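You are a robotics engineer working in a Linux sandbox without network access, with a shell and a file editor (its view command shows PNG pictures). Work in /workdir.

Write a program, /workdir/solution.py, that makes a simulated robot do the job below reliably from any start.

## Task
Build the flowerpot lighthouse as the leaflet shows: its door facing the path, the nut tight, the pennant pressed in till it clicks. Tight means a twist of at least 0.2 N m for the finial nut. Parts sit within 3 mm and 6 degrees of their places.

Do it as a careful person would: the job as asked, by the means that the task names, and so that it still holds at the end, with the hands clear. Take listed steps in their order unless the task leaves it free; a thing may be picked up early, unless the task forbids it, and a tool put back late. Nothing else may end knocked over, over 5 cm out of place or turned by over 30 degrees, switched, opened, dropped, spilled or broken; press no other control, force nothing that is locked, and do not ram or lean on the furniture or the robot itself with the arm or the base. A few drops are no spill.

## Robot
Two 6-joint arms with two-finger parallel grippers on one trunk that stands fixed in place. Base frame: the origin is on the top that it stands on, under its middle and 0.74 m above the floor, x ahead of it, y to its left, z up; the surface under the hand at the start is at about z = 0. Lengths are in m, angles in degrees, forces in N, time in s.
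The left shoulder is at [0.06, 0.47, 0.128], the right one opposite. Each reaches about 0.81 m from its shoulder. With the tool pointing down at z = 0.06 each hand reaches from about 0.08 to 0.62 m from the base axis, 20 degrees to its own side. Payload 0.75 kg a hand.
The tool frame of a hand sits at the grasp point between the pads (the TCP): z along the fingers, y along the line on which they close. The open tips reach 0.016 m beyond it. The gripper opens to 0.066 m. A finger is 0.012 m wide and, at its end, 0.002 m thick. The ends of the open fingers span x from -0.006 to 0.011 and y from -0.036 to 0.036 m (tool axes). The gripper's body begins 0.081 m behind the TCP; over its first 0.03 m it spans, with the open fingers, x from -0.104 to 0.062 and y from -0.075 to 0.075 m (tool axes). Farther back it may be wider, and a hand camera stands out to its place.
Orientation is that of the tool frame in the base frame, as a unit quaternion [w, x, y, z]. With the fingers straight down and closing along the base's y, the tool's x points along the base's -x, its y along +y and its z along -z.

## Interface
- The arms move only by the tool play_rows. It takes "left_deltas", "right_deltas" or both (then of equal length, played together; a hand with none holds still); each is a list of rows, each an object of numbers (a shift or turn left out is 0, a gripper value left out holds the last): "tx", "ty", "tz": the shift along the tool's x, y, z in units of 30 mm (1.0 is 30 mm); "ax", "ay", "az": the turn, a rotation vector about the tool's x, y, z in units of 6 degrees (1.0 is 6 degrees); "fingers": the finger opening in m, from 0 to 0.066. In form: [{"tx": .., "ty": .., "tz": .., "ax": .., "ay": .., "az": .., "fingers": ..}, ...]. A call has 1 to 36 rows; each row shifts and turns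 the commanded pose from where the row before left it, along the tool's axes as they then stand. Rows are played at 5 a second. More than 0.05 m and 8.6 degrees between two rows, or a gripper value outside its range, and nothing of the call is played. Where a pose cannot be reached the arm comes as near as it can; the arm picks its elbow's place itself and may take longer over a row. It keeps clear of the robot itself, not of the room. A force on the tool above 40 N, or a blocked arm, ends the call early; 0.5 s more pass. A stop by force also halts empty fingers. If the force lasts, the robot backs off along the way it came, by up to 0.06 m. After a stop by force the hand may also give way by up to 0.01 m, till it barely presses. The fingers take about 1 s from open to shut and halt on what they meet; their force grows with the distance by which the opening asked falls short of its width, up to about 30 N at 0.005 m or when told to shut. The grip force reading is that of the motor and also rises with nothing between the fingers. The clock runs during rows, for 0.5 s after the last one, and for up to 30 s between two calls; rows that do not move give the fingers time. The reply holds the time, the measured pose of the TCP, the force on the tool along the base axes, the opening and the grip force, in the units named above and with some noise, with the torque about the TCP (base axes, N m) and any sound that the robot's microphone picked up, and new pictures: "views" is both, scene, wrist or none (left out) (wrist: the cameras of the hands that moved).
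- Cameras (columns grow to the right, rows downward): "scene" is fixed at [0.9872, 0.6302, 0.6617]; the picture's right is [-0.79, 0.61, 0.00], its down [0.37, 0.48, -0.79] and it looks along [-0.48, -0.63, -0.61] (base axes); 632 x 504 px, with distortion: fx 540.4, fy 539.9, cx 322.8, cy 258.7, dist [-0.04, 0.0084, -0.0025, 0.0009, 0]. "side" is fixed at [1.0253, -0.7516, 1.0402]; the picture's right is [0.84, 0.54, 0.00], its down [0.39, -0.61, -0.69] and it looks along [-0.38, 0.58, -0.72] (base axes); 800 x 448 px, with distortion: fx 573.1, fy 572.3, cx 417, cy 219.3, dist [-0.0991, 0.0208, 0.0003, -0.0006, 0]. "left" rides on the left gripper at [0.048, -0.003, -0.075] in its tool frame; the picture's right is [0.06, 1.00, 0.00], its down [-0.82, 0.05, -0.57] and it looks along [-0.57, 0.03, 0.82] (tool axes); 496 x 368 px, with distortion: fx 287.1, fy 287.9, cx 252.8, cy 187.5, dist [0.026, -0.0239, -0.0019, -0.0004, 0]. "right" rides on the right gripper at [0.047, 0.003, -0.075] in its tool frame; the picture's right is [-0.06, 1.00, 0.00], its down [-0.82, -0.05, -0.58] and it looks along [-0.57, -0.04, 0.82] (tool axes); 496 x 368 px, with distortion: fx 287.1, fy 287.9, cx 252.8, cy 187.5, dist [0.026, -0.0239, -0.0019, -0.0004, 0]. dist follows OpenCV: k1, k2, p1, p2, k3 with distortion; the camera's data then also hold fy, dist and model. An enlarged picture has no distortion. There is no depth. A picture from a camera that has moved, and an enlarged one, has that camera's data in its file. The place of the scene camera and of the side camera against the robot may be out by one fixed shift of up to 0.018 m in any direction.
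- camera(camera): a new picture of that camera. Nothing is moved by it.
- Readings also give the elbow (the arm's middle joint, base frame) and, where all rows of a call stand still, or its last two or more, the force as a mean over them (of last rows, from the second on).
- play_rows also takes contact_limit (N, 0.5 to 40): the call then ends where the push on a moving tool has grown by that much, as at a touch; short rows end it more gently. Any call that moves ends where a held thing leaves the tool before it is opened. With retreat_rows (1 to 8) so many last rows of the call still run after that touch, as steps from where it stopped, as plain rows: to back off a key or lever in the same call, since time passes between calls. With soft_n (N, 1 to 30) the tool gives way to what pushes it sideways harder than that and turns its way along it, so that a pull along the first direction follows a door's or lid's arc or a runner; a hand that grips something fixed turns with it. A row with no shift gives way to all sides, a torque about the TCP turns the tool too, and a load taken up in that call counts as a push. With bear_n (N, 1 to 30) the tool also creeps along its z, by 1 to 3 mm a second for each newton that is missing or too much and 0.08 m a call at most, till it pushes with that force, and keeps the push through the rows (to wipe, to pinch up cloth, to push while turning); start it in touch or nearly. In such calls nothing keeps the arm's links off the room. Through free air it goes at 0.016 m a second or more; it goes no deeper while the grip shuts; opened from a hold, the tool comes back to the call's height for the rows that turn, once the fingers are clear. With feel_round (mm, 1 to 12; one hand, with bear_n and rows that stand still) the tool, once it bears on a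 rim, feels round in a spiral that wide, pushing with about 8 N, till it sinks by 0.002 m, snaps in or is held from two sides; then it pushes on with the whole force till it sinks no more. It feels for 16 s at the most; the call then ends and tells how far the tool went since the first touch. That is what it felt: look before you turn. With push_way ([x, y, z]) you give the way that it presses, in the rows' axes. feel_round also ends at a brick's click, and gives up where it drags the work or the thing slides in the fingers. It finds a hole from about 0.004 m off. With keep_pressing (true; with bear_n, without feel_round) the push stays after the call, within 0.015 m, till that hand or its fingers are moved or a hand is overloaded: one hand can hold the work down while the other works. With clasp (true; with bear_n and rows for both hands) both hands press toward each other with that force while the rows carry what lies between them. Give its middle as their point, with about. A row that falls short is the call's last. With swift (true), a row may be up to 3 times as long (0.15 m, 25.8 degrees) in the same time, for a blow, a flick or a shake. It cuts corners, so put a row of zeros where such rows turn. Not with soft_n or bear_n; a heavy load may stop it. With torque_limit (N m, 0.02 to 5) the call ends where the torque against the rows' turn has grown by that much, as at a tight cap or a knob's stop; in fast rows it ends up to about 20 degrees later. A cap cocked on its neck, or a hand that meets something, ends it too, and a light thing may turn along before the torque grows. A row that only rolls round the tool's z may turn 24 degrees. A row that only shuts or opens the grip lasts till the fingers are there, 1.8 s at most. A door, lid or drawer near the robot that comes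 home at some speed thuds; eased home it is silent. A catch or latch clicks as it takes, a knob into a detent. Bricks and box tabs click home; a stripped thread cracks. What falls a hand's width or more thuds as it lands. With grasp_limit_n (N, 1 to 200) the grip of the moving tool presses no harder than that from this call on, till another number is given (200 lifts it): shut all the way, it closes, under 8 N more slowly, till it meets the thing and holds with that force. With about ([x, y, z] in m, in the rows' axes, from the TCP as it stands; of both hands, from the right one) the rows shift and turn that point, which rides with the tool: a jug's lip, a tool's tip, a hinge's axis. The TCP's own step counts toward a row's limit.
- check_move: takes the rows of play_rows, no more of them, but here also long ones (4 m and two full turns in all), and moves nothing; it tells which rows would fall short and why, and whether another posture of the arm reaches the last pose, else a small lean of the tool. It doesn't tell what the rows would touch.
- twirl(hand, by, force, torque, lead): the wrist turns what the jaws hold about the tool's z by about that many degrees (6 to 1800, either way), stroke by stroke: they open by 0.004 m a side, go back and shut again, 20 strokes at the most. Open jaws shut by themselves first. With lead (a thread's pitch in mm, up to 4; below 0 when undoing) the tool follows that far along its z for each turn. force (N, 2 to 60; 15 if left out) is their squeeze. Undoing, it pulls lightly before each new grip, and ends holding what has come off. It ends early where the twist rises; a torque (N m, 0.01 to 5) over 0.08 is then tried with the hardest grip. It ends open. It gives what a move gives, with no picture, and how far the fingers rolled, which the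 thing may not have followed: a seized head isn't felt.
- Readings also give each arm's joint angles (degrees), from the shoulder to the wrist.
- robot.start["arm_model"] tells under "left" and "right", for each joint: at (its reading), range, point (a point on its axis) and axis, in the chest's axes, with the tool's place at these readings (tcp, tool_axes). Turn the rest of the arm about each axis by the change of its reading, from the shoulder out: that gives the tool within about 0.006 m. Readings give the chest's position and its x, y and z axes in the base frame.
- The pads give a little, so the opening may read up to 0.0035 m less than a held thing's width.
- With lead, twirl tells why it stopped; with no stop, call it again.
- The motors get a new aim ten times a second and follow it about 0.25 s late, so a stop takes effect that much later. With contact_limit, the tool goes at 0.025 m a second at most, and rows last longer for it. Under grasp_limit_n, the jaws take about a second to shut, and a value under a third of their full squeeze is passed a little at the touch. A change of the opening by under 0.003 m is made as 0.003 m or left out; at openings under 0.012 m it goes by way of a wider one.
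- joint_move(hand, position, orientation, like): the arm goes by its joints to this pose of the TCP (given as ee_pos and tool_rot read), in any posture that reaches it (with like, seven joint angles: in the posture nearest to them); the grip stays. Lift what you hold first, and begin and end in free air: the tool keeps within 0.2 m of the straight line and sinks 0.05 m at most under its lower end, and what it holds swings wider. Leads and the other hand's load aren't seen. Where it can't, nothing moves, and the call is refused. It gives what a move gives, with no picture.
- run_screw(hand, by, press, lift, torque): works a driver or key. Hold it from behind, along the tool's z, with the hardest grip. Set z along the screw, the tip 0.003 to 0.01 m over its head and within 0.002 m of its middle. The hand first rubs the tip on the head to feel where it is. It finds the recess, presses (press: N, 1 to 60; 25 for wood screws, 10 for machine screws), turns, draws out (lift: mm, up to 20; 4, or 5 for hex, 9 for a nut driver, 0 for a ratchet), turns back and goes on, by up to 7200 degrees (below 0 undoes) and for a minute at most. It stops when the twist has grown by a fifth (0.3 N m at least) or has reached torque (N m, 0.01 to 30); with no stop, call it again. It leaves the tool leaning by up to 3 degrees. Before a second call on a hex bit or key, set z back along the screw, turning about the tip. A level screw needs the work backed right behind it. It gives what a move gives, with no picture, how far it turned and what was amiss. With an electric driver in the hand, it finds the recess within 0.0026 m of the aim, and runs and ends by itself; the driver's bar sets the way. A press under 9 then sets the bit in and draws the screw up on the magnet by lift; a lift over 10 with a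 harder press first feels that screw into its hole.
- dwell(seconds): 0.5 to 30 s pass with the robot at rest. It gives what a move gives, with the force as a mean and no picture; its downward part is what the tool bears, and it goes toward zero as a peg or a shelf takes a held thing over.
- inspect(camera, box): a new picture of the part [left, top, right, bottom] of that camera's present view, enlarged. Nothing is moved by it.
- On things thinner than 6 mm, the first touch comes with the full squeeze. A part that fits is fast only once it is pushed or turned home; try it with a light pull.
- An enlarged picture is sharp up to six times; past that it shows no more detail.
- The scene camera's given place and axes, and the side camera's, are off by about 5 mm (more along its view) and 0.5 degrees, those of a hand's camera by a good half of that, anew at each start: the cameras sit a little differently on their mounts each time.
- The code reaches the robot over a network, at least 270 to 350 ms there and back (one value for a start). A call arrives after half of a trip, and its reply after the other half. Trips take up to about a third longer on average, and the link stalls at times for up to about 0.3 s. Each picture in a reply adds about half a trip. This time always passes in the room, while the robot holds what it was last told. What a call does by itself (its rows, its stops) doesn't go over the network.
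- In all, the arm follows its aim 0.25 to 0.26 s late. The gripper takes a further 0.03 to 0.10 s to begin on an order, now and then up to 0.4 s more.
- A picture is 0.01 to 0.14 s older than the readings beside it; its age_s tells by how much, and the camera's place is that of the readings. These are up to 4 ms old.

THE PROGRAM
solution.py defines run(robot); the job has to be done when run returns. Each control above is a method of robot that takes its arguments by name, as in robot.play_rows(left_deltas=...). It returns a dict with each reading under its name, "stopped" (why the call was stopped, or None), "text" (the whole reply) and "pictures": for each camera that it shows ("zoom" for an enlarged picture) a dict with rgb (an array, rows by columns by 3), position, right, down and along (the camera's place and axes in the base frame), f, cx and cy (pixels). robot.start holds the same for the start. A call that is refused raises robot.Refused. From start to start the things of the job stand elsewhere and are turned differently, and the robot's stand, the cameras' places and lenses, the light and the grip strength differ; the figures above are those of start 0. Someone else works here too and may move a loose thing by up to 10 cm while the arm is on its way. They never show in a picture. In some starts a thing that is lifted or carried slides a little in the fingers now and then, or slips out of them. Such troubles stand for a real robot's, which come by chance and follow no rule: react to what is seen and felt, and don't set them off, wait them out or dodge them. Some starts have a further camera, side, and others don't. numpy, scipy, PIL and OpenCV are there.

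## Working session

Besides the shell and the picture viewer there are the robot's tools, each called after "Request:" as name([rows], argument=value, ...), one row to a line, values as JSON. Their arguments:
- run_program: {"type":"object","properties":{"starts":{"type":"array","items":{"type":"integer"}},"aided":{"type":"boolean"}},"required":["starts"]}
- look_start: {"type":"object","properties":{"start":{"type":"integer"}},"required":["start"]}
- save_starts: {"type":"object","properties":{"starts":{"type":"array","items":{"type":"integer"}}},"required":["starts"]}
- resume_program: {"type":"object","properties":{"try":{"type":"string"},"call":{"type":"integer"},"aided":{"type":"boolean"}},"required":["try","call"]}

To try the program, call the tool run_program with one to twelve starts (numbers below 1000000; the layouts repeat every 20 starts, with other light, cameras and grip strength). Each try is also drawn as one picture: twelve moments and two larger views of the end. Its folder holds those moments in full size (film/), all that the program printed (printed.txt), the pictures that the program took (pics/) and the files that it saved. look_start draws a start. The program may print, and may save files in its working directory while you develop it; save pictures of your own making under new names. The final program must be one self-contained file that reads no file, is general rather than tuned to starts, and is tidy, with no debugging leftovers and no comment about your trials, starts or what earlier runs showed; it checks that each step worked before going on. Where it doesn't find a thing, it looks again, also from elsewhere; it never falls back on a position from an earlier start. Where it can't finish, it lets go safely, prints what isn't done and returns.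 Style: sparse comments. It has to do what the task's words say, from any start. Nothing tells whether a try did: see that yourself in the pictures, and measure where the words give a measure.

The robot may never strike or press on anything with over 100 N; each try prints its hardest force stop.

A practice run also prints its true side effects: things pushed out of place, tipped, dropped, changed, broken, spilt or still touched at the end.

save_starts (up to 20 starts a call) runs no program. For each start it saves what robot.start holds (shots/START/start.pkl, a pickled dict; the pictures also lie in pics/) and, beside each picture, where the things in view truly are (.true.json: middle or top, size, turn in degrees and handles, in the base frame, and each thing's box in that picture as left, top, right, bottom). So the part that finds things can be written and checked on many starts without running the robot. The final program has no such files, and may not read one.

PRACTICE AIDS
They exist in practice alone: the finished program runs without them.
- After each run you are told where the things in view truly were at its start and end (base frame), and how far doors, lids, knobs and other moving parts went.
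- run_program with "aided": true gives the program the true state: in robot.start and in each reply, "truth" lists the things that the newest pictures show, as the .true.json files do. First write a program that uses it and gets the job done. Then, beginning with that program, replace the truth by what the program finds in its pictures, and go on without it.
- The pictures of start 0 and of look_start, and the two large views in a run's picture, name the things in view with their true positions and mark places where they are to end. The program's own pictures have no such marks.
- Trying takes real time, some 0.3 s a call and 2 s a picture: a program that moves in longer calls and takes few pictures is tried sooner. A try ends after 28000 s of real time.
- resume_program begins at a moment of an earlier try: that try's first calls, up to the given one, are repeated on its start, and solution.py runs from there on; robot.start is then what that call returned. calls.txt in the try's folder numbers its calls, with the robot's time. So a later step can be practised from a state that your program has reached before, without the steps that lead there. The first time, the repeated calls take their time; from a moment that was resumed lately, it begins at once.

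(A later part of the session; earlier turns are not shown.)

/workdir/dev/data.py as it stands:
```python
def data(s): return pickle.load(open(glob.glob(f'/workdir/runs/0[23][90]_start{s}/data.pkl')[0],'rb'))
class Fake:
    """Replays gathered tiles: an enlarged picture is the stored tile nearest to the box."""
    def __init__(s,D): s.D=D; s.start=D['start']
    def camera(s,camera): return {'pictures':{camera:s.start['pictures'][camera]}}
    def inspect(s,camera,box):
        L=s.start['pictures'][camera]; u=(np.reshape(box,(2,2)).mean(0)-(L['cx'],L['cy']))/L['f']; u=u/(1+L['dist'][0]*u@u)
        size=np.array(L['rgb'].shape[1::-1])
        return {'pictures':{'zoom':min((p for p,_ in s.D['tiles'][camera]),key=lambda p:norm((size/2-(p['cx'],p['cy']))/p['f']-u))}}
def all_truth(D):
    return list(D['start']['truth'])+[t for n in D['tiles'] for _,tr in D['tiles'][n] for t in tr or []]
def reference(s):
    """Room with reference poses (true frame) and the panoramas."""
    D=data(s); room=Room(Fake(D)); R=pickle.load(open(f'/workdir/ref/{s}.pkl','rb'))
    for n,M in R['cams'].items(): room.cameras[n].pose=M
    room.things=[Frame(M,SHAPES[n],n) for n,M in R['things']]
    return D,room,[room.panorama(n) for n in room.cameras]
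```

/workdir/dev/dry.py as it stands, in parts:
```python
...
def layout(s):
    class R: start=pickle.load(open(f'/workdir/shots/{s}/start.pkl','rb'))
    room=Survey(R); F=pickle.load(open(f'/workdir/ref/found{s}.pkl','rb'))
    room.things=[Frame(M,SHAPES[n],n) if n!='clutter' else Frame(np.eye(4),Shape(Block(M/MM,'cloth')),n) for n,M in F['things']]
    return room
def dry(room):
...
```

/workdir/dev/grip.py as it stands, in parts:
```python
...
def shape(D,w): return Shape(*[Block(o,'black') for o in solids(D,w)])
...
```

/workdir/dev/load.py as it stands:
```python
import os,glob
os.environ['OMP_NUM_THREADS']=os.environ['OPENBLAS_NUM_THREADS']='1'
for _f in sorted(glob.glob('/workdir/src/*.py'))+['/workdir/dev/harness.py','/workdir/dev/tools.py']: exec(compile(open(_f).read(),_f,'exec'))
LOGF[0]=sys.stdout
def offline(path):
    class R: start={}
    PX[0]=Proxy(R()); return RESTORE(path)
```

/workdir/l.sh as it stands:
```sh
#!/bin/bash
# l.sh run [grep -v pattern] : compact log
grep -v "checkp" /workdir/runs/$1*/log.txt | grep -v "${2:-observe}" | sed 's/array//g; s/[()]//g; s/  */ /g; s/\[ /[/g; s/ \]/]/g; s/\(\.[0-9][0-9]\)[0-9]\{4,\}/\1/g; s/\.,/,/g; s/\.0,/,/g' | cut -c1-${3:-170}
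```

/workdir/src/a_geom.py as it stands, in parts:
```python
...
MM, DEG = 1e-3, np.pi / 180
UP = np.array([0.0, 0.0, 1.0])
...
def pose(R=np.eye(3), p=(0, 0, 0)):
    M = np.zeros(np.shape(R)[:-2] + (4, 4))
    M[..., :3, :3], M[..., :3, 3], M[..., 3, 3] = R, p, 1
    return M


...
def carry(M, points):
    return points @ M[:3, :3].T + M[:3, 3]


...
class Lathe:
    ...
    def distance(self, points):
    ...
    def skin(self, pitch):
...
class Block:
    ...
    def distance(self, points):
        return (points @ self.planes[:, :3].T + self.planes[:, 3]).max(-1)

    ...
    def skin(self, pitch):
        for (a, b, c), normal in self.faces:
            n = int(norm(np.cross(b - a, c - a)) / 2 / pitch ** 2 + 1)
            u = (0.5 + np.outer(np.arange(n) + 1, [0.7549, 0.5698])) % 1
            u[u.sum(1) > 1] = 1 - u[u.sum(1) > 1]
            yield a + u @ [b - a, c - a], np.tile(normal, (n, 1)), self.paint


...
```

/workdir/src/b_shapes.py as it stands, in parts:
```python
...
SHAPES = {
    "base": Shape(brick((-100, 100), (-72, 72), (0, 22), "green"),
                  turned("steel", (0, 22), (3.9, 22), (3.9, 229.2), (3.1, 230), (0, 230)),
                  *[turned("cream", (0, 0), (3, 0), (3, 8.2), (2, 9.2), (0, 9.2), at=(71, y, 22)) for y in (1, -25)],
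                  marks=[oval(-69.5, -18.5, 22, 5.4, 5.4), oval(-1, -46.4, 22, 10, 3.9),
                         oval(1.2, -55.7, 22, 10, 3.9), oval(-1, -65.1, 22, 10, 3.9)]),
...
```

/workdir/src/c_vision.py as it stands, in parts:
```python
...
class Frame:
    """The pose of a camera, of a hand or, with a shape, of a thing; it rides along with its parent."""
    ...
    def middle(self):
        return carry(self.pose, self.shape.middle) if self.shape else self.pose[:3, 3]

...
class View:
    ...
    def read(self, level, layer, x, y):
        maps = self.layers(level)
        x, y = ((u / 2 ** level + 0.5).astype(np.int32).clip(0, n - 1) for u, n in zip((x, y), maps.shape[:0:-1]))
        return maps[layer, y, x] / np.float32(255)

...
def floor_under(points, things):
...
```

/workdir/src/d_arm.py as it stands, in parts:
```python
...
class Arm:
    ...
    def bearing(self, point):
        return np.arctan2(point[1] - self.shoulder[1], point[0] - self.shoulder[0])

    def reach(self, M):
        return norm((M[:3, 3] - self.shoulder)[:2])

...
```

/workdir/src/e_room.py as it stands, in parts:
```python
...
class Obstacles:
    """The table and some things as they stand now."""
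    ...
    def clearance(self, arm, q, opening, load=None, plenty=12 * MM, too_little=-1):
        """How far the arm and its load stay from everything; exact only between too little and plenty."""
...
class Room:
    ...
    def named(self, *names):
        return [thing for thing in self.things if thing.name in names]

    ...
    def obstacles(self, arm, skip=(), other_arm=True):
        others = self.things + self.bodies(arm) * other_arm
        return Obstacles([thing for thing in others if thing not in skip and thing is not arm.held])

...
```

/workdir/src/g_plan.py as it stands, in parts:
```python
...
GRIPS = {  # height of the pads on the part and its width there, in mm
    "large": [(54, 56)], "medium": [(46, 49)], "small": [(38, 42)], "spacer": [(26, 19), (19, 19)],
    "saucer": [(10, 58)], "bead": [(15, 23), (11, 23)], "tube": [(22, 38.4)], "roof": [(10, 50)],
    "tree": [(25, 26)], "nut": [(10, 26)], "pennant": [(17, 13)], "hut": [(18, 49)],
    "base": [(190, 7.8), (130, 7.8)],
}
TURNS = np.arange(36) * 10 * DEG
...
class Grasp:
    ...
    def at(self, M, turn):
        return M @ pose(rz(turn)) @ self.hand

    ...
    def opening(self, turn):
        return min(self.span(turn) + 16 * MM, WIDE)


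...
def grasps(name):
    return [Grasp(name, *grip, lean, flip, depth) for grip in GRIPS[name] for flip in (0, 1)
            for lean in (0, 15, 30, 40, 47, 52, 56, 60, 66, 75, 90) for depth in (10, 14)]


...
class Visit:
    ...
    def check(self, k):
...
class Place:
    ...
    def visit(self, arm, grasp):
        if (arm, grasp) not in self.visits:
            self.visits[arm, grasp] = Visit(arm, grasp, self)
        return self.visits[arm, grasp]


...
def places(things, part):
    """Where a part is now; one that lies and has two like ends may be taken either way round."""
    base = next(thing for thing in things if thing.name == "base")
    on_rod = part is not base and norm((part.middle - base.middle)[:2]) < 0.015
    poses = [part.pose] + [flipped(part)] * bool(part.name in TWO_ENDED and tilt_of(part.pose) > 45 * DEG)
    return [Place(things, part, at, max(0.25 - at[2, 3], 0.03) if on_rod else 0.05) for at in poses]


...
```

```bash
cd /workdir; cat > dev/why.py <<'EOF'
__name__='x'; exec(open('/workdir/dev/dry.py').read())
np.set_printoptions(precision=2)
def why(room,part,things=None):
    things=things or room.things
    print(part.name,part.middle,'axis',part.pose[:3,2],'x',part.pose[:3,0],[round(a.reach(part.pose),2) for a in room.arms],'bearing',[round(a.bearing(part.middle)/DEG) for a in room.arms])
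    for arm in room.arms:
        res=[]
        for pl in places(things,part):
            for g in grasps(part.name):
                v=pl.visit(arm,g); ik=v.cost.min()
                while np.isfinite(v.cost.min()) and np.argmin(v.cost) not in v.checked: v.check(np.argmin(v.cost))
                res.append((round(v.cost.min(),1),round(ik,1),round(g.lean/DEG),g.flip,int(np.argmin(v.cost))*10))
        print('  ',arm.name,sorted(res)[:6],'ik',sorted(r[1:] for r in res)[:3])
for a in sys.argv[1:]:
    s,n=a.split(':'); room=layout(int(s)); print(s,end=' '); why(room,room.named(n)[0])
EOF
python3 dev/why.py 3:hut 19:hut 3:pennant 8:pennant 12:pennant 15:pennant 18:nut 7:tree
```

```text
3 hut [0.68 0.11 0.02] axis [0.99 0.12 0.01] x [-0.02  0.    1.  ] [0.7, 0.83] bearing [-30, 43]
   left [(inf, inf, 0, 0, 0), (inf, inf, 0, 0, 0), (inf, inf, 0, 1, 0), (inf, inf, 0, 1, 0), (inf, inf, 15, 0, 0), (inf, inf, 15, 0, 0)] ik [(inf, 0, 0, 0), (inf, 0, 0, 0), (inf, 0, 1, 0)]
   right [(inf, inf, 0, 0, 0), (inf, inf, 0, 0, 0), (inf, inf, 0, 1, 0), (inf, inf, 0, 1, 0), (inf, inf, 15, 0, 0), (inf, inf, 15, 0, 0)] ik [(inf, 0, 0, 0), (inf, 0, 0, 0), (inf, 0, 1, 0)]
19 hut [0.68 0.07 0.03] axis [ 0. -0.  1.] x [-0.02  1.    0.  ] [0.74, 0.82] bearing [-33, 41]
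   left [(inf, inf, 0, 0, 0), (inf, inf, 0, 0, 0), (inf, inf, 0, 1, 0), (inf, inf, 0, 1, 0), (inf, inf, 15, 0, 0), (inf, inf, 15, 0, 0)] ik [(inf, 0, 0, 0), (inf, 0, 0, 0), (inf, 0, 1, 0)]
   right [(inf, inf, 0, 0, 0), (inf, inf, 0, 0, 0), (inf, inf, 0, 1, 0), (inf, inf, 0, 1, 0), (inf, inf, 15, 0, 0), (inf, inf, 15, 0, 0)] ik [(inf, 0, 0, 0), (inf, 0, 0, 0), (inf, 0, 1, 0)]
3 pennant [0.54 0.31 0.  ] axis [ 0.73 -0.65  0.22] x [ 0.68  0.64 -0.37] [0.48, 0.91] bearing [-19, 58]
   left [(inf, 0.0, 66, 0, 0), (inf, 0.0, 66, 0, 0), (inf, 0.0, 75, 0, 0), (inf, 0.0, 75, 0, 0), (inf, 0.0, 75, 1, 0), (inf, 0.0, 75, 1, 0)] ik [(0.0, 66, 0, 0), (0.0, 66, 0, 0), (0.0, 75, 0, 0)]
   right [(inf, inf, 0, 0, 0), (inf, inf, 0, 0, 0), (inf, inf, 0, 1, 0), (inf, inf, 0, 1, 0), (inf, inf, 15, 0, 0), (inf, inf, 15, 0, 0)] ik [(inf, 0, 0, 0), (inf, 0, 0, 0), (inf, 0, 1, 0)]
8 pennant [0.46 0.23 0.01] axis [-0.94  0.35  0.  ] x [-0.34 -0.92 -0.17] [0.48, 0.82] bearing [-31, 61]
   left [(inf, 0.0, 15, 0, 0), (inf, 0.0, 15, 0, 0), (inf, 0.0, 15, 1, 0), (inf, 0.0, 15, 1, 0), (inf, 0.0, 30, 1, 0), (inf, 0.0, 30, 1, 0)] ik [(0.0, 15, 0, 0), (0.0, 15, 0, 0), (0.0, 15, 1, 0)]
   right [(inf, inf, 0, 0, 0), (inf, inf, 0, 0, 0), (inf, inf, 0, 1, 0), (inf, inf, 0, 1, 0), (inf, inf, 15, 0, 0), (inf, inf, 15, 0, 0)] ik [(inf, 0, 0, 0), (inf, 0, 0, 0), (inf, 0, 1, 0)]
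12 pennant [0.61 0.3  0.01] axis [-0.87 -0.45  0.17] x [ 0.45 -0.89 -0.06] [0.58, 0.97] bearing [-17, 54]
   left [(inf, 0.0, 40, 0, 0), (inf, 0.0, 40, 0, 0), (inf, 0.0, 40, 1, 0), (inf, 0.0, 40, 1, 0), (inf, 0.0, 47, 0, 0), (inf, 0.0, 47, 0, 0)] ik [(0.0, 40, 0, 0), (0.0, 40, 0, 0), (0.0, 40, 1, 0)]
   right [(inf, inf, 0, 0, 0), (inf, inf, 0, 0, 0), (inf, inf, 0, 1, 0), (inf, inf, 0, 1, 0), (inf, inf, 15, 0, 0), (inf, inf, 15, 0, 0)] ik [(inf, 0, 0, 0), (inf, 0, 0, 0), (inf, 0, 1, 0)]
15 pennant [0.55 0.03 0.  ] axis [-0.91 -0.41  0.02] x [ 0.4  -0.9  -0.19] [0.66, 0.72] bearing [-42, 46]
   left [(inf, 0.0, 60, 0, 0), (inf, 0.0, 60, 0, 0), (inf, 0.0, 60, 1, 0), (inf, 0.0, 60, 1, 0), (inf, 0.0, 66, 0, 0), (inf, 0.0, 66, 0, 0)] ik [(0.0, 60, 0, 0), (0.0, 60, 0, 0), (0.0, 60, 1, 0)]
   right [(inf, 0.1, 15, 0, 0), (inf, 0.1, 15, 0, 0), (inf, 0.1, 15, 1, 0), (inf, 0.1, 15, 1, 0), (inf, 0.1, 30, 0, 0), (inf, 0.1, 30, 0, 0)] ik [(0.1, 15, 0, 0), (0.1, 15, 0, 0), (0.1, 15, 1, 0)]
18 nut [0.51 0.12 0.01] axis [ 0.03 -0.96 -0.29] x [-0.07 -0.29  0.95] [0.56, 0.75] bearing [-38, 53]
   left [(inf, 0.1, 90, 0, 0), (inf, 0.1, 90, 0, 0), (inf, 0.1, 90, 1, 0), (inf, 0.1, 90, 1, 0), (inf, 0.3, 75, 0, 0), (inf, 0.3, 75, 0, 0)] ik [(0.1, 90, 0, 0), (0.1, 90, 0, 0), (0.1, 90, 1, 0)]
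   right [(inf, 0.1, 40, 0, 0), (inf, 0.1, 40, 0, 0), (inf, 0.1, 40, 1, 0), (inf, 0.1, 40, 1, 0), (inf, 0.1, 47, 0, 0), (inf, 0.1, 47, 0, 0)] ik [(0.1, 40, 0, 0), (0.1, 40, 0, 0), (0.1, 40, 1, 0)]
7 tree [0.43 0.19 0.02] axis [ 0.24 -0.93 -0.28] x [ 0.09 -0.26  0.96] [0.44, 0.78] bearing [-37, 61]
   left [(0.1, 0.0, 90, 0, 180), (0.1, 0.0, 90, 0, 180), (0.1, 0.0, 90, 1, 170), (0.2, 0.0, 90, 1, 180), (0.2, 0.1, 75, 0, 190), (0.4, 0.1, 75, 0, 190)] ik [(0.0, 90, 0, 180), (0.0, 90, 0, 180), (0.0, 90, 1, 170)]
   right [(inf, 0.1, 40, 1, 0), (inf, 0.1, 47, 0, 0), (inf, 0.1, 47, 0, 0), (inf, 0.1, 47, 1, 0), (inf, 0.1, 47, 1, 0), (inf, 0.1, 52, 0, 0)] ik [(0.1, 40, 1, 0), (0.1, 47, 0, 0), (0.1, 47, 0, 0)]
```

```bash
cd /workdir; cat > dev/why2.py <<'EOF'
__name__='x'; exec(open('/workdir/dev/dry.py').read())
np.set_printoptions(precision=1)
for a in sys.argv[1:]:
    s,n=a.split(':'); room=layout(int(s)); part=room.named(n)[0]
    P=carry(part.pose,part.shape.skin(0.002)[0]); h=P[:,2]-floor_under(P,room.things)
    print(s,n,'lowest over floor',h.min()/MM,'grip point',carry(part.pose,UP*GRIPS[n][0][0]*MM)/MM,floor_under(carry(part.pose,UP*GRIPS[n][0][0]*MM)[None],room.things))
    far=Frame(pose(p=(5,5,5)),SHAPES['nut'],'far')
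    for arm in room.arms:
        res=[]
        pl=places(room.things,part)[0]
        near=[t for t in room.things if t.distance(part.middle[None])[0]<0.15]
        O=[Obstacles([t]) for t in [far]+near]
        for g in grasps(n):
            v=pl.visit(arm,g)
            for k in np.flatnonzero(v.cost<10):
                if abs(g.at(part.pose,TURNS[k])[2,1])<0.4:
                    c=pl.obstacles[0].clearance(arm,v.q[0,k],g.opening(TURNS[k]))
                    res.append((c,g,k,v))
        for c,g,k,v in sorted(res,key=lambda r:-r[0])[:3]:
            print('   ',arm.name,round(c/MM,1),round(g.lean/DEG),g.flip,k*10,round(v.cost[k],1),[(t.name,round(cc/MM,1)) for t,o in zip([far]+near,O) if (cc:=o.clearance(arm,v.q[0,k],g.opening(TURNS[k])))<0.003])
EOF
python3 dev/why2.py 3:pennant 8:pennant 12:pennant 15:pennant 18:nut 16:pennant 1:pennant
```

```text
3 pennant lowest over floor -0.9725196308795381 grip point [528.3 305.4   6.5] [0.]
    left 0.2 90 1 280 0.1 [('far', 0.2), ('board', 0.2), ('rack', 0.2), ('roof', 0.2), ('nut', 0.2), ('pennant', 0.2), ('tube', 0.2)]
    left 0.2 90 0 280 0.0 [('far', 0.2), ('board', 0.2), ('rack', 0.2), ('roof', 0.2), ('nut', 0.2), ('pennant', 0.2), ('tube', 0.2)]
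    left -0.2 75 1 280 0.2 [('far', 1.0), ('board', -0.2), ('rack', 1.0), ('roof', 1.0), ('nut', 1.0), ('pennant', 1.0), ('tube', 1.0)]
8 pennant lowest over floor 0.1492677087549599 grip point [466.6 239.8  14.3] [0.]
    left -1.7 90 1 260 0.1 [('board', -0.5), ('rack', -1.7)]
    left -1.7 90 0 260 1.6 [('board', -0.5), ('rack', -1.7)]
    left -1.9 75 0 260 0.3 [('board', -1.6), ('rack', -1.9)]
12 pennant lowest over floor -1.0604958193982985 grip point [610.5 313.1   6.2] [0.]
    left -0.4 75 0 290 0.0 [('far', -0.4), ('board', -0.4), ('rack', -0.4), ('roof', -0.4), ('hut', -0.4), ('tree', -0.4), ('nut', -0.4), ('pennant', -0.4), ('tube', -0.4)]
    left -0.4 75 1 290 0.0 [('far', -0.4), ('board', -0.4), ('rack', -0.4), ('roof', -0.4), ('hut', -0.4), ('tree', -0.4), ('nut', -0.4), ('pennant', -0.4), ('tube', -0.4)]
    left -0.8 90 0 290 0.1 [('far', -0.8), ('board', -0.8), ('rack', -0.8), ('roof', -0.8), ('hut', -0.8), ('tree', -0.8), ('nut', -0.8), ('pennant', -0.8), ('tube', -0.8)]
15 pennant lowest over floor -1.589050167715887 grip point [548.8  39.3   5. ] [0.]
    left -3.5 47 0 290 1.3 [('far', -2.2), ('base', -2.2), ('board', -3.5), ('saucer', -2.2), ('nut', -2.2), ('pennant', -2.2), ('tube', -2.2)]
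    left -3.5 75 1 300 0.5 [('far', -3.0), ('base', -3.0), ('board', -3.5), ('saucer', -3.0), ('nut', -3.0), ('pennant', -3.0), ('tube', -3.0)]
    left -3.6 40 1 290 1.0 [('far', -2.4), ('base', -2.4), ('board', -3.6), ('saucer', -2.4), ('nut', -2.4), ('pennant', -2.4), ('tube', -2.4)]
    right -3.0 56 1 270 4.3 [('far', -2.1), ('base', -2.1), ('board', -3.0), ('saucer', -2.1), ('nut', -2.1), ('pennant', -2.1), ('tube', -2.1)]
    right -3.0 56 0 270 2.7 [('far', -2.1), ('base', -2.1), ('board', -3.0), ('saucer', -2.1), ('nut', -2.1), ('pennant', -2.1), ('tube', -2.1)]
    right -3.0 52 0 280 2.6 [('far', 0.3), ('base', 0.3), ('board', -3.0), ('saucer', 0.3), ('nut', 0.3), ('pennant', 0.3), ('tube', 0.3)]
18 nut lowest over floor -1.9895901039087005 grip point [510.4 124.   10.4] [0.]
    left -0.4 90 1 190 0.8 [('far', 1.9), ('base', -0.4), ('board', 1.9), ('roof', 1.9), ('hut', 1.9), ('nut', 1.9), ('pennant', 1.9)]
    left -1.8 90 1 190 0.7 [('far', -1.8), ('base', -1.8), ('board', -1.8), ('roof', -1.8), ('hut', -1.8), ('nut', -1.8), ('pennant', -1.8)]
    left -2.1 90 0 190 1.5 [('far', 1.9), ('base', -2.1), ('board', 1.9), ('roof', 1.9), ('hut', 1.9), ('nut', 1.9), ('pennant', 1.9)]
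    right -11.1 66 1 200 3.7 [('far', -2.6), ('base', -11.1), ('board', -2.6), ('roof', -2.6), ('hut', -2.6), ('nut', -2.6), ('pennant', -2.6)]
    right -11.3 56 1 190 4.4 [('far', 0.3), ('base', -11.3), ('board', 0.3), ('roof', 0.3), ('hut', 0.3), ('nut', 0.3), ('pennant', 0.3)]
    right -11.4 66 1 200 4.9 [('far', -5.4), ('base', -11.4), ('board', -5.4), ('roof', -5.4), ('hut', -5.4), ('nut', -5.4), ('pennant', -5.4)]
16 pennant lowest over floor -0.05840839991792541 grip point [584.9 188.2  14.2] [0.]
    left 3.7 90 1 280 6.0 []
    left 1.1 90 1 270 0.0 [('board', 1.1)]
    left 1.1 90 0 270 0.0 [('board', 1.1)]
1 pennant lowest over floor -0.3262607548087052 grip point [631.8 319.8  14. ] [0.]
    left 1.2 90 1 270 0.0 [('board', 1.2)]
    left 1.2 90 0 270 0.0 [('board', 1.2)]
    left 0.1 75 1 270 0.1 [('board', 0.1)]
```

```bash
cd /workdir; ls runs; grep -h "observe" runs/01[5-9]*/log.txt runs/02[0-8]*/log.txt | python3 -c "
import sys,re,collections,numpy as np
D=collections.defaultdict(list)
for l in sys.stdin:
    for n,v in re.findall(r\"'(\w+)': ([\d.]+)\",l): D[n].append(float(v))
for n,v in D.items(): print(n,len(v),np.percentile(v,[0,10,50,90]).round(2))
"; cat dev/e11.py; grep -l "SHAPES\['base'\]\|\"base\"" dev/e*.py; cat dev/e4.py | head -60
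```

```text
002_start12
003_start12
004_start12
005_start10
005_start8
006_start1
006_start12
007_start1
008_start1
009_start1
011_start1
011_start25
012_start3
013_start3
014_start0
014_start10
015_start0
016_start0
017_start0
018_start0
019_start0
020_start0
021_start0
022_start0
023_start0
024_start0
025_start0
026_start0
027_start0
028_start0
029_start0
029_start1
029_start2
029_start3
029_start4
029_start5
029_start6
029_start7
029_start8
029_start9
030_start10
030_start11
030_start12
030_start13
030_start14
030_start15
030_start16
030_start17
030_start18
030_start19
large 9 [0.6  0.62 0.68 0.73]
base 171 [0.   0.   0.31 0.76]
spacer 20 [0.56 0.69 0.79 0.8 ]
medium 10 [0.59 0.61 0.65 0.71]
small 11 [0.52 0.57 0.6  0.73]
tree 7 [0.41 0.6  0.75 0.76]
nut 83 [0.2  0.76 0.78 0.81]
saucer 5 [0.69 0.69 0.71 0.76]
bead 5 [0.75 0.75 0.76 0.78]
tube 5 [0.71 0.72 0.73 0.77]
roof 5 [0.74 0.76 0.81 0.82]
pennant 10 [0.15 0.27 0.68 0.75]
def dev_main(robot):
    B=RESTORE('/workdir/runs/022_start0/ck_0724_n14.pkl'); room=B.room; arm,other=room.arms; nut=room.named('nut')[0]; base=room.base
    arm.grip(0.04); arm.slide(backed(arm.hand.pose))
    other.bear(np.zeros(3)); other.slide(shifted(backed(other.hand.pose,0.03),UP*0.02)); room.park(other)
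    name,seat,depth,mouth=STEPS[-1]; seat=np.array(seat)*MM; depth*=MM; part=room.named(name)[0]
    cost,arm,g,a,b=plan_carry(room,part,part.pose,room.base.pose@pose(p=seat),depth+0.02,40)
    say('plan',name,round(cost,2),arm.name,round(g.lean/DEG),g.flip,round(a/DEG),round(b/DEG)); B.pick(arm,part,g,a,200); opening=g.opening(a)
    B.insert(arm,part,b-a,seat,depth,0); CHECK(B,'pennant_on')
    for f in (2,4,6,8,10,12,14,16):
        arm.bear(-UP*f); r=robot.last; z=arm.hand.pose[:3,3]/MM; robot.camera(camera='scene')
        say('press',f,z,arm.force,r['left_mean force'],arm.opening,TRUE('pennant'),TRUE('base'),[l for l in r['text'].split('\n') if not l.startswith(('left','right','chest','clock'))],[k for k in r if not k.startswith(('left','right','chest'))])
        if 'click' in r['text']: break
    arm.bear(np.zeros(3)); B.let_go(arm,opening); arm.slide(backed(arm.hand.pose))
    room.observe(arm,part.middle,{part:spread(1,2),room.base:ON_TABLE},0.05,False); part.ride(room.base)
    say('placed',name,part.local[:3,3]/MM,tilt_of(part.local)/DEG,TRUE(name),TRUE('base'))
    room.park(arm)
def step(B,k):
    room=B.room; name,seat,depth,mouth=STEPS[k]; seat=np.array(seat)*MM; depth*=MM; mouth*=MM
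    part=[t for t in room.named(name) if t.parent is None][0]; t0=time.time()
    plan=plan_carry(room,part,part.pose,room.base.pose@pose(p=seat),depth+mouth+0.02,40)
    if plan is None: say('NO PLAN',name); return
    cost,arm,g,a,b=plan
    for o in room.arms:
        if o is not arm: room.park(o)
    say('plan',name,round(cost,2),arm.name,round(g.lean/DEG),g.flip,round(a/DEG),round(b/DEG),round(time.time()-t0,1)); B.pick(arm,part,g,a); opening=g.opening(a)
    B.insert(arm,part,b-a,seat,depth,mouth)
    if name in('nut','pennant'): CHECK(B,name+'_on'); return
    B.let_go(arm,opening); arm.slide(backed(arm.hand.pose))
    room.observe(arm,part.middle,{part:spread(1,2),room.base:ON_TABLE},0.07,False); part.ride(room.base)
    say('placed',name,part.local[:3,3]/MM,tilt_of(part.local)/DEG,yaw_of(part.local)/DEG,TRUE(name),TRUE('base')); CHECK(B,name)
def dev_main(robot):
    B=RESTORE('/workdir/runs/016_start0/ck_0067_moved.pkl')
    for k in range(12): step(B,k)
```

```bash
cd /workdir; cat dev/e8.py | head -70; ./l.sh 028 | tail -40
```

```text
def step(B,k):
    room=B.room; name,seat,depth,mouth=STEPS[k]; seat=np.array(seat)*MM; depth*=MM; mouth*=MM
    part=[t for t in room.named(name) if t.parent is None][0]; t0=time.time()
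    plan=plan_carry(room,part,part.pose,room.base.pose@pose(p=seat),depth+mouth+0.02,40)
    if plan is None: say('NO PLAN',name); return
    cost,arm,g,a,b=plan
    for o in room.arms:
        if o is not arm: room.park(o)
    say('plan',name,round(cost,2),arm.name,round(g.lean/DEG),g.flip,round(a/DEG),round(b/DEG),round(time.time()-t0,1)); B.pick(arm,part,g,a); opening=g.opening(a)
    B.insert(arm,part,b-a,seat,depth,mouth)
    if name in('nut','pennant'): CHECK(B,name+'_on'); return
    B.let_go(arm,opening); arm.slide(backed(arm.hand.pose))
    room.observe(arm,part.middle,{part:spread(1,2),room.base:ON_TABLE},0.07,False); part.ride(room.base)
    say('placed',name,part.local[:3,3]/MM,tilt_of(part.local)/DEG,yaw_of(part.local)/DEG,TRUE(name),TRUE('base')); CHECK(B,name)
def dev_main(robot):
    B=RESTORE(glob.glob('/workdir/runs/020_start0/ck*s13.pkl')[0]); room=B.room; arm,other=room.arms; nut=room.named('nut')[0]; base=room.base; nut.ride(base)
    B.steady(other); say('steady',other.force,other.hand.pose[:3,3]/MM,other.q/DEG)
    g=Grasp('nut',10,26,50,0,10)
    def look():
        base.pose=pose(rz(yaw_of(base.pose)),base.pose[:3,3]); nut.local=pose(p=UP*nut.local[2,3])
        room.observe(arm,nut.middle-UP*0.02,{base:ON_TABLE*2,nut:np.r_[.4*MM,.4*MM,1*MM,.001,.001,.01]},0.06,False)
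        say('  nut',nut.local[:3,3]/MM,TRUE('nut'),TRUE('base'),TRUE('roof'))
    def centred(): return g.at(pose(p=nut.pose[:3,3]),yaw_of(arm.hand.pose@inv(g.hand)))
    arm.slide(centred())
    for k in range(18):
        M=centred(); axis=nut.pose[:3,3].copy(); lo,hi=B.arc(arm,M,axis,0.04,[nut]); B.swivel(arm,M,axis,hi)
        look(); near=nut.local[2,3]<0.2224
        M=centred(); arm.settle(M,0.8*MM,2*MM,2*DEG,tries=3); arm.grip(0,20); axis=nut.pose[:3,3].copy(); lo,hi=B.arc(arm,M,axis,0.04,[nut]); say('stroke',k,lo/DEG,arm.force,arm.moment*100,arm.opening)
        if near: CHECK(B,'n%d'%k)
        n=6 if near else 2
        for i in range(n):
            B.swivel(arm,turned_about(M,rz(lo*i/n),axis),axis,lo/n,learn=0); say('   turned',gap(turned_about(M,rz(lo*(i+1)/n),axis),arm.hand.pose)/spread(1,1),arm.force,arm.moment*100,arm.opening)
            if arm.moment[2]>0.3: break
        tight=arm.moment[2]>0.3
        if tight: look()
        arm.grip(0.038); nut.local=shifted(nut.local,UP*lo/(2*np.pi)*1.25*MM)
        if tight: look(); CHECK(B,'tight'); break
[729 1574s] plan pennant 0.82 left 90 0 290 340
[742 1600s] at grasp [0.6 1.3 2.1 -0.3 -1.3 0.1]
[743 1602s] shut 0.0116 0.01 [1.1 -0.2 4.5] 29.8
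[748 1612s] seen [-0.1 -4.2 20.2] 1.75 [[492, -38, 293.], 26, 3]
[755 1624s] seen [-0.4 0.1 3.9] 0.08 [[493, -34, 277.], 26, 1]
[756 1629s] lowered [0.4 0.2 -1.8] [-0.2 1.4 2.8]
[758 1629s] seen [0.3 0.2 -2.2] 0.11 [[494, -34, 271.], 26, 0]
[760 1634s] press 2 [477.4 -31.1 266.8] [0.6 -0.2 5.1] [0.6, -0.14, 4.5] 0.0116 [[494, -34, 271.], 26, 0] [[483, -39, 116.], -33, 0] [] ['stopped', 'text', 'clock', 'trut
[762 1636s] press 4 [477.3 -31.1 266.6] [-0.7 1.9 6.6] [-1.01, 1.47, 7.13] 0.0116 [[494, -34, 271.], 26, 1] [[483, -39, 116.], -33, 0] [] ['stopped', 'text', 'clock', 'tr
[764 1638s] press 6 [477.5 -31.3 259.3] [-2. 2.7 7.3] [-2.51, 2.96, 7.11] 0.0116 [[494, -35, 263.], 26, 3] [[483, -39, 116.], -33, 0] [] ['stopped', 'text', 'clock', 'tru
[766 1641s] press 8 [477.5 -31.3 259.] [0. 0.5 9.] [-0.3, 1.11, 9.76] 0.0116 [[494, -34, 263.], 26, 3] [[483, -39, 116.], -33, 0] [] ['stopped', 'text', 'clock', 'truth',
[768 1643s] press 10 [477.3 -31.1 258.9] [-1.3 1.3 11.9] [-0.73, 0.86, 11.99] 0.0116 [[494, -34, 263.], 26, 3] [[483, -39, 116.], -33, 0] [] ['stopped', 'text', 'clock', 
[770 1646s] press 12 [477.1 -31.2 258.8] [-0.3 -0.7 14.1] [-0.67, 0.17, 13.9] 0.0116 [[494, -34, 263.], 26, 3] [[483, -39, 116.], -33, 0] [] ['stopped', 'text', 'clock', 
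[771 1648s] !! ['heard: snap'] None
[772 1648s] press 14 [477. -30.9 258.4] [0.4 -0.4 15.7] [1.29, -1.4, 15.95] 0.0116 [[494, -34, 263.], 26, 2] [[483, -39, 116.], -33, 0] ['heard: snap'] ['stopped', 'text'
[774 1650s] press 16 [477. -30.9 258.4] [-0.7 -1.6 19.5] [-0.44, 0.11, 19.56] 0.0116 [[494, -34, 263.], 26, 2] [[483, -39, 116.], -33, 0] [] ['stopped', 'text', 'clock', 
[780 1660s] placed pennant [-0.9 0.7 236.5] 0.60 [[495, -33, 262.], 26, 0] [[484, -38, 116.], -34, 0]
```

```bash
cd /workdir; grep -l "'moved'" dev/*.py; cat dev/e3.py | head -40; ./l.sh 016 | tail -22; grep -h -i -B1 -A1 "measured one" -r runs/02*/printed.txt runs/02*/log.txt runs/02*/calls.txt | head -10 | cut -c1-300
```

```text
dev/e3.py
dev/harness.py
def dev_main(robot):
    B=RESTORE('/workdir/runs/014_start0/ck_0044_learnt.pkl'); room=B.room; arm=room.arms[1]; base=room.base
    h=arm.bearing(base.middle)-15*DEG; G=leaning(carry(base.pose,UP*0.10),h,62*DEG)@pose(p=(-3.4*MM,0,-6*MM))
    say('clear',room.clearance(arm,arm.solve(G),0.03),arm.solve(G)/DEG)
    room.travel(arm,arm.solve(backed(G)),0.03); room.observe(arm,carry(base.pose,UP*0.08),{base:np.r_[spread(1,1)[:2],.2*MM,1e-3,1e-3,.01]},0.1)
    arm.slide(G); arm.settle(G,1*MM,2*MM,2*DEG); say('f0',arm.force); arm.grip(0,200); say('shut',arm.opening,arm.force,robot.last['right_gripper_force'])
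    base.ride(arm.hand); arm.held=base; z0=arm.hand.pose[2,3]
    for k in range(5):
        arm.slide(shifted(arm.hand.pose,UP*(z0+0.012-arm.hand.pose[2,3])),4*MM); say('lift',(arm.hand.pose[2,3]-z0)/MM,arm.force,arm.bias/DEG)
        if arm.hand.pose[2,3]>z0+0.009: break
    room.observe(arm,carry(base.pose,UP*0.08),{base:spread(2,2)},0.14,False); say('base',base.pose[:3,3]/MM,tilt_of(base.pose)/DEG,TRUE('base'))
    goal=pose(rz(yaw_of(base.pose)+40*DEG),(0.48,-0.035,0.012))
    arm.slide(goal@inv(base.local),8*MM); room.observe(arm,carry(base.pose,UP*0.08),{base:spread(2,4)},0.14,False); say('base',base.pose[:3,3]/MM,yaw_of(base.pose)/DEG,tilt_of(base.pose)/DEG,TRUE('base'),arm.force)
    arm.bias*=0
    arm.slide(shifted(arm.hand.pose,-UP*(base.pose[2,3]+0.002)),3*MM,learn=0); say('down',base.pose[:3,3]/MM,arm.force)
    B.let_go(arm,0.03); arm.slide(backed(arm.hand.pose))
    room.observe(arm,carry(base.pose,UP*0.08),{base:spread(2,2)},0.14,False); say('base',base.pose[:3,3]/MM,yaw_of(base.pose)/DEG,tilt_of(base.pose)/DEG,TRUE('base')); CHECK(B,'moved')
[44 84s] clear -0.01 [45.6 38.9 75.3 -70.6 18.6 80.8]
[50 100s] f0 [0.7 0.6 -0.2]
[51 102s] shut 0.0075 [0.6 1.4 0.5] 29.4
[52 104s] lift 0.32 [1.5 1.7 -4.9] [-0.1 -0.4 -0.1 -0.3 -0. 0.3]
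[53 107s] lift 1.48 [2.8 2. -5.4] [-0.1 -0.9 -0.2 -0.1 -0.2 0.2]
[54 109s] lift 1.10 [2.1 1.3 -6.3] [-0.1 -1.4 -0.4 -0.1 -0.2 0.]
[55 112s] lift 2.71 [2.7 2.5 -7.] [-0.1 -1.5 -0.6 -0. -0.2 -0.1]
[56 114s] lift 5.62 [1.6 0.6 -7.] [-0.1 -1.5 -0.8 -0.5 -0.2 0.3]
[58 114s] base [563.3 -24.3 6.4] 1.30 [[565, -22, 121.], -71, 1]
[61 120s] base [483. -36.5 11.3] -32.97 1.16 [[481, -37, 126.], -33, 1] [2.5 2.2 -7.1]
[62 124s] down [483. -37.7 1.1] [-2.3 -2.7 3.9]
[67 130s] base [481.4 -38.5 1.2] -32.24 0.02 [[482, -38, 116.], -32, 0]
    raise Trouble(f"the {self.name} arm stopped: {reply['stopped']}")
<run_path>.Trouble: the left arm stopped: stopped in row 1 (left hand): the held thing left the tool; the commanded pose is now the measured one

--
[593 1242s]    turned [-2.8 -1.9  0.8  0.  -0.1 -0.4] [-2.2  1.   0.1] [4. 0. 2.] 0.0
[596 1252s]    !! [] stopped in row 1 (left hand): the held thing left the tool; the commanded pose is now the measured one
[597 1253s] Traceback (most recent call last):
--
    raise Trouble(f"the {self.name} arm stopped: {reply['stopped']}")
<run_path>.Trouble: the left arm stopped: stopped in row 1 (left hand): the held thing left the tool; the commanded pose is now the measured one
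```

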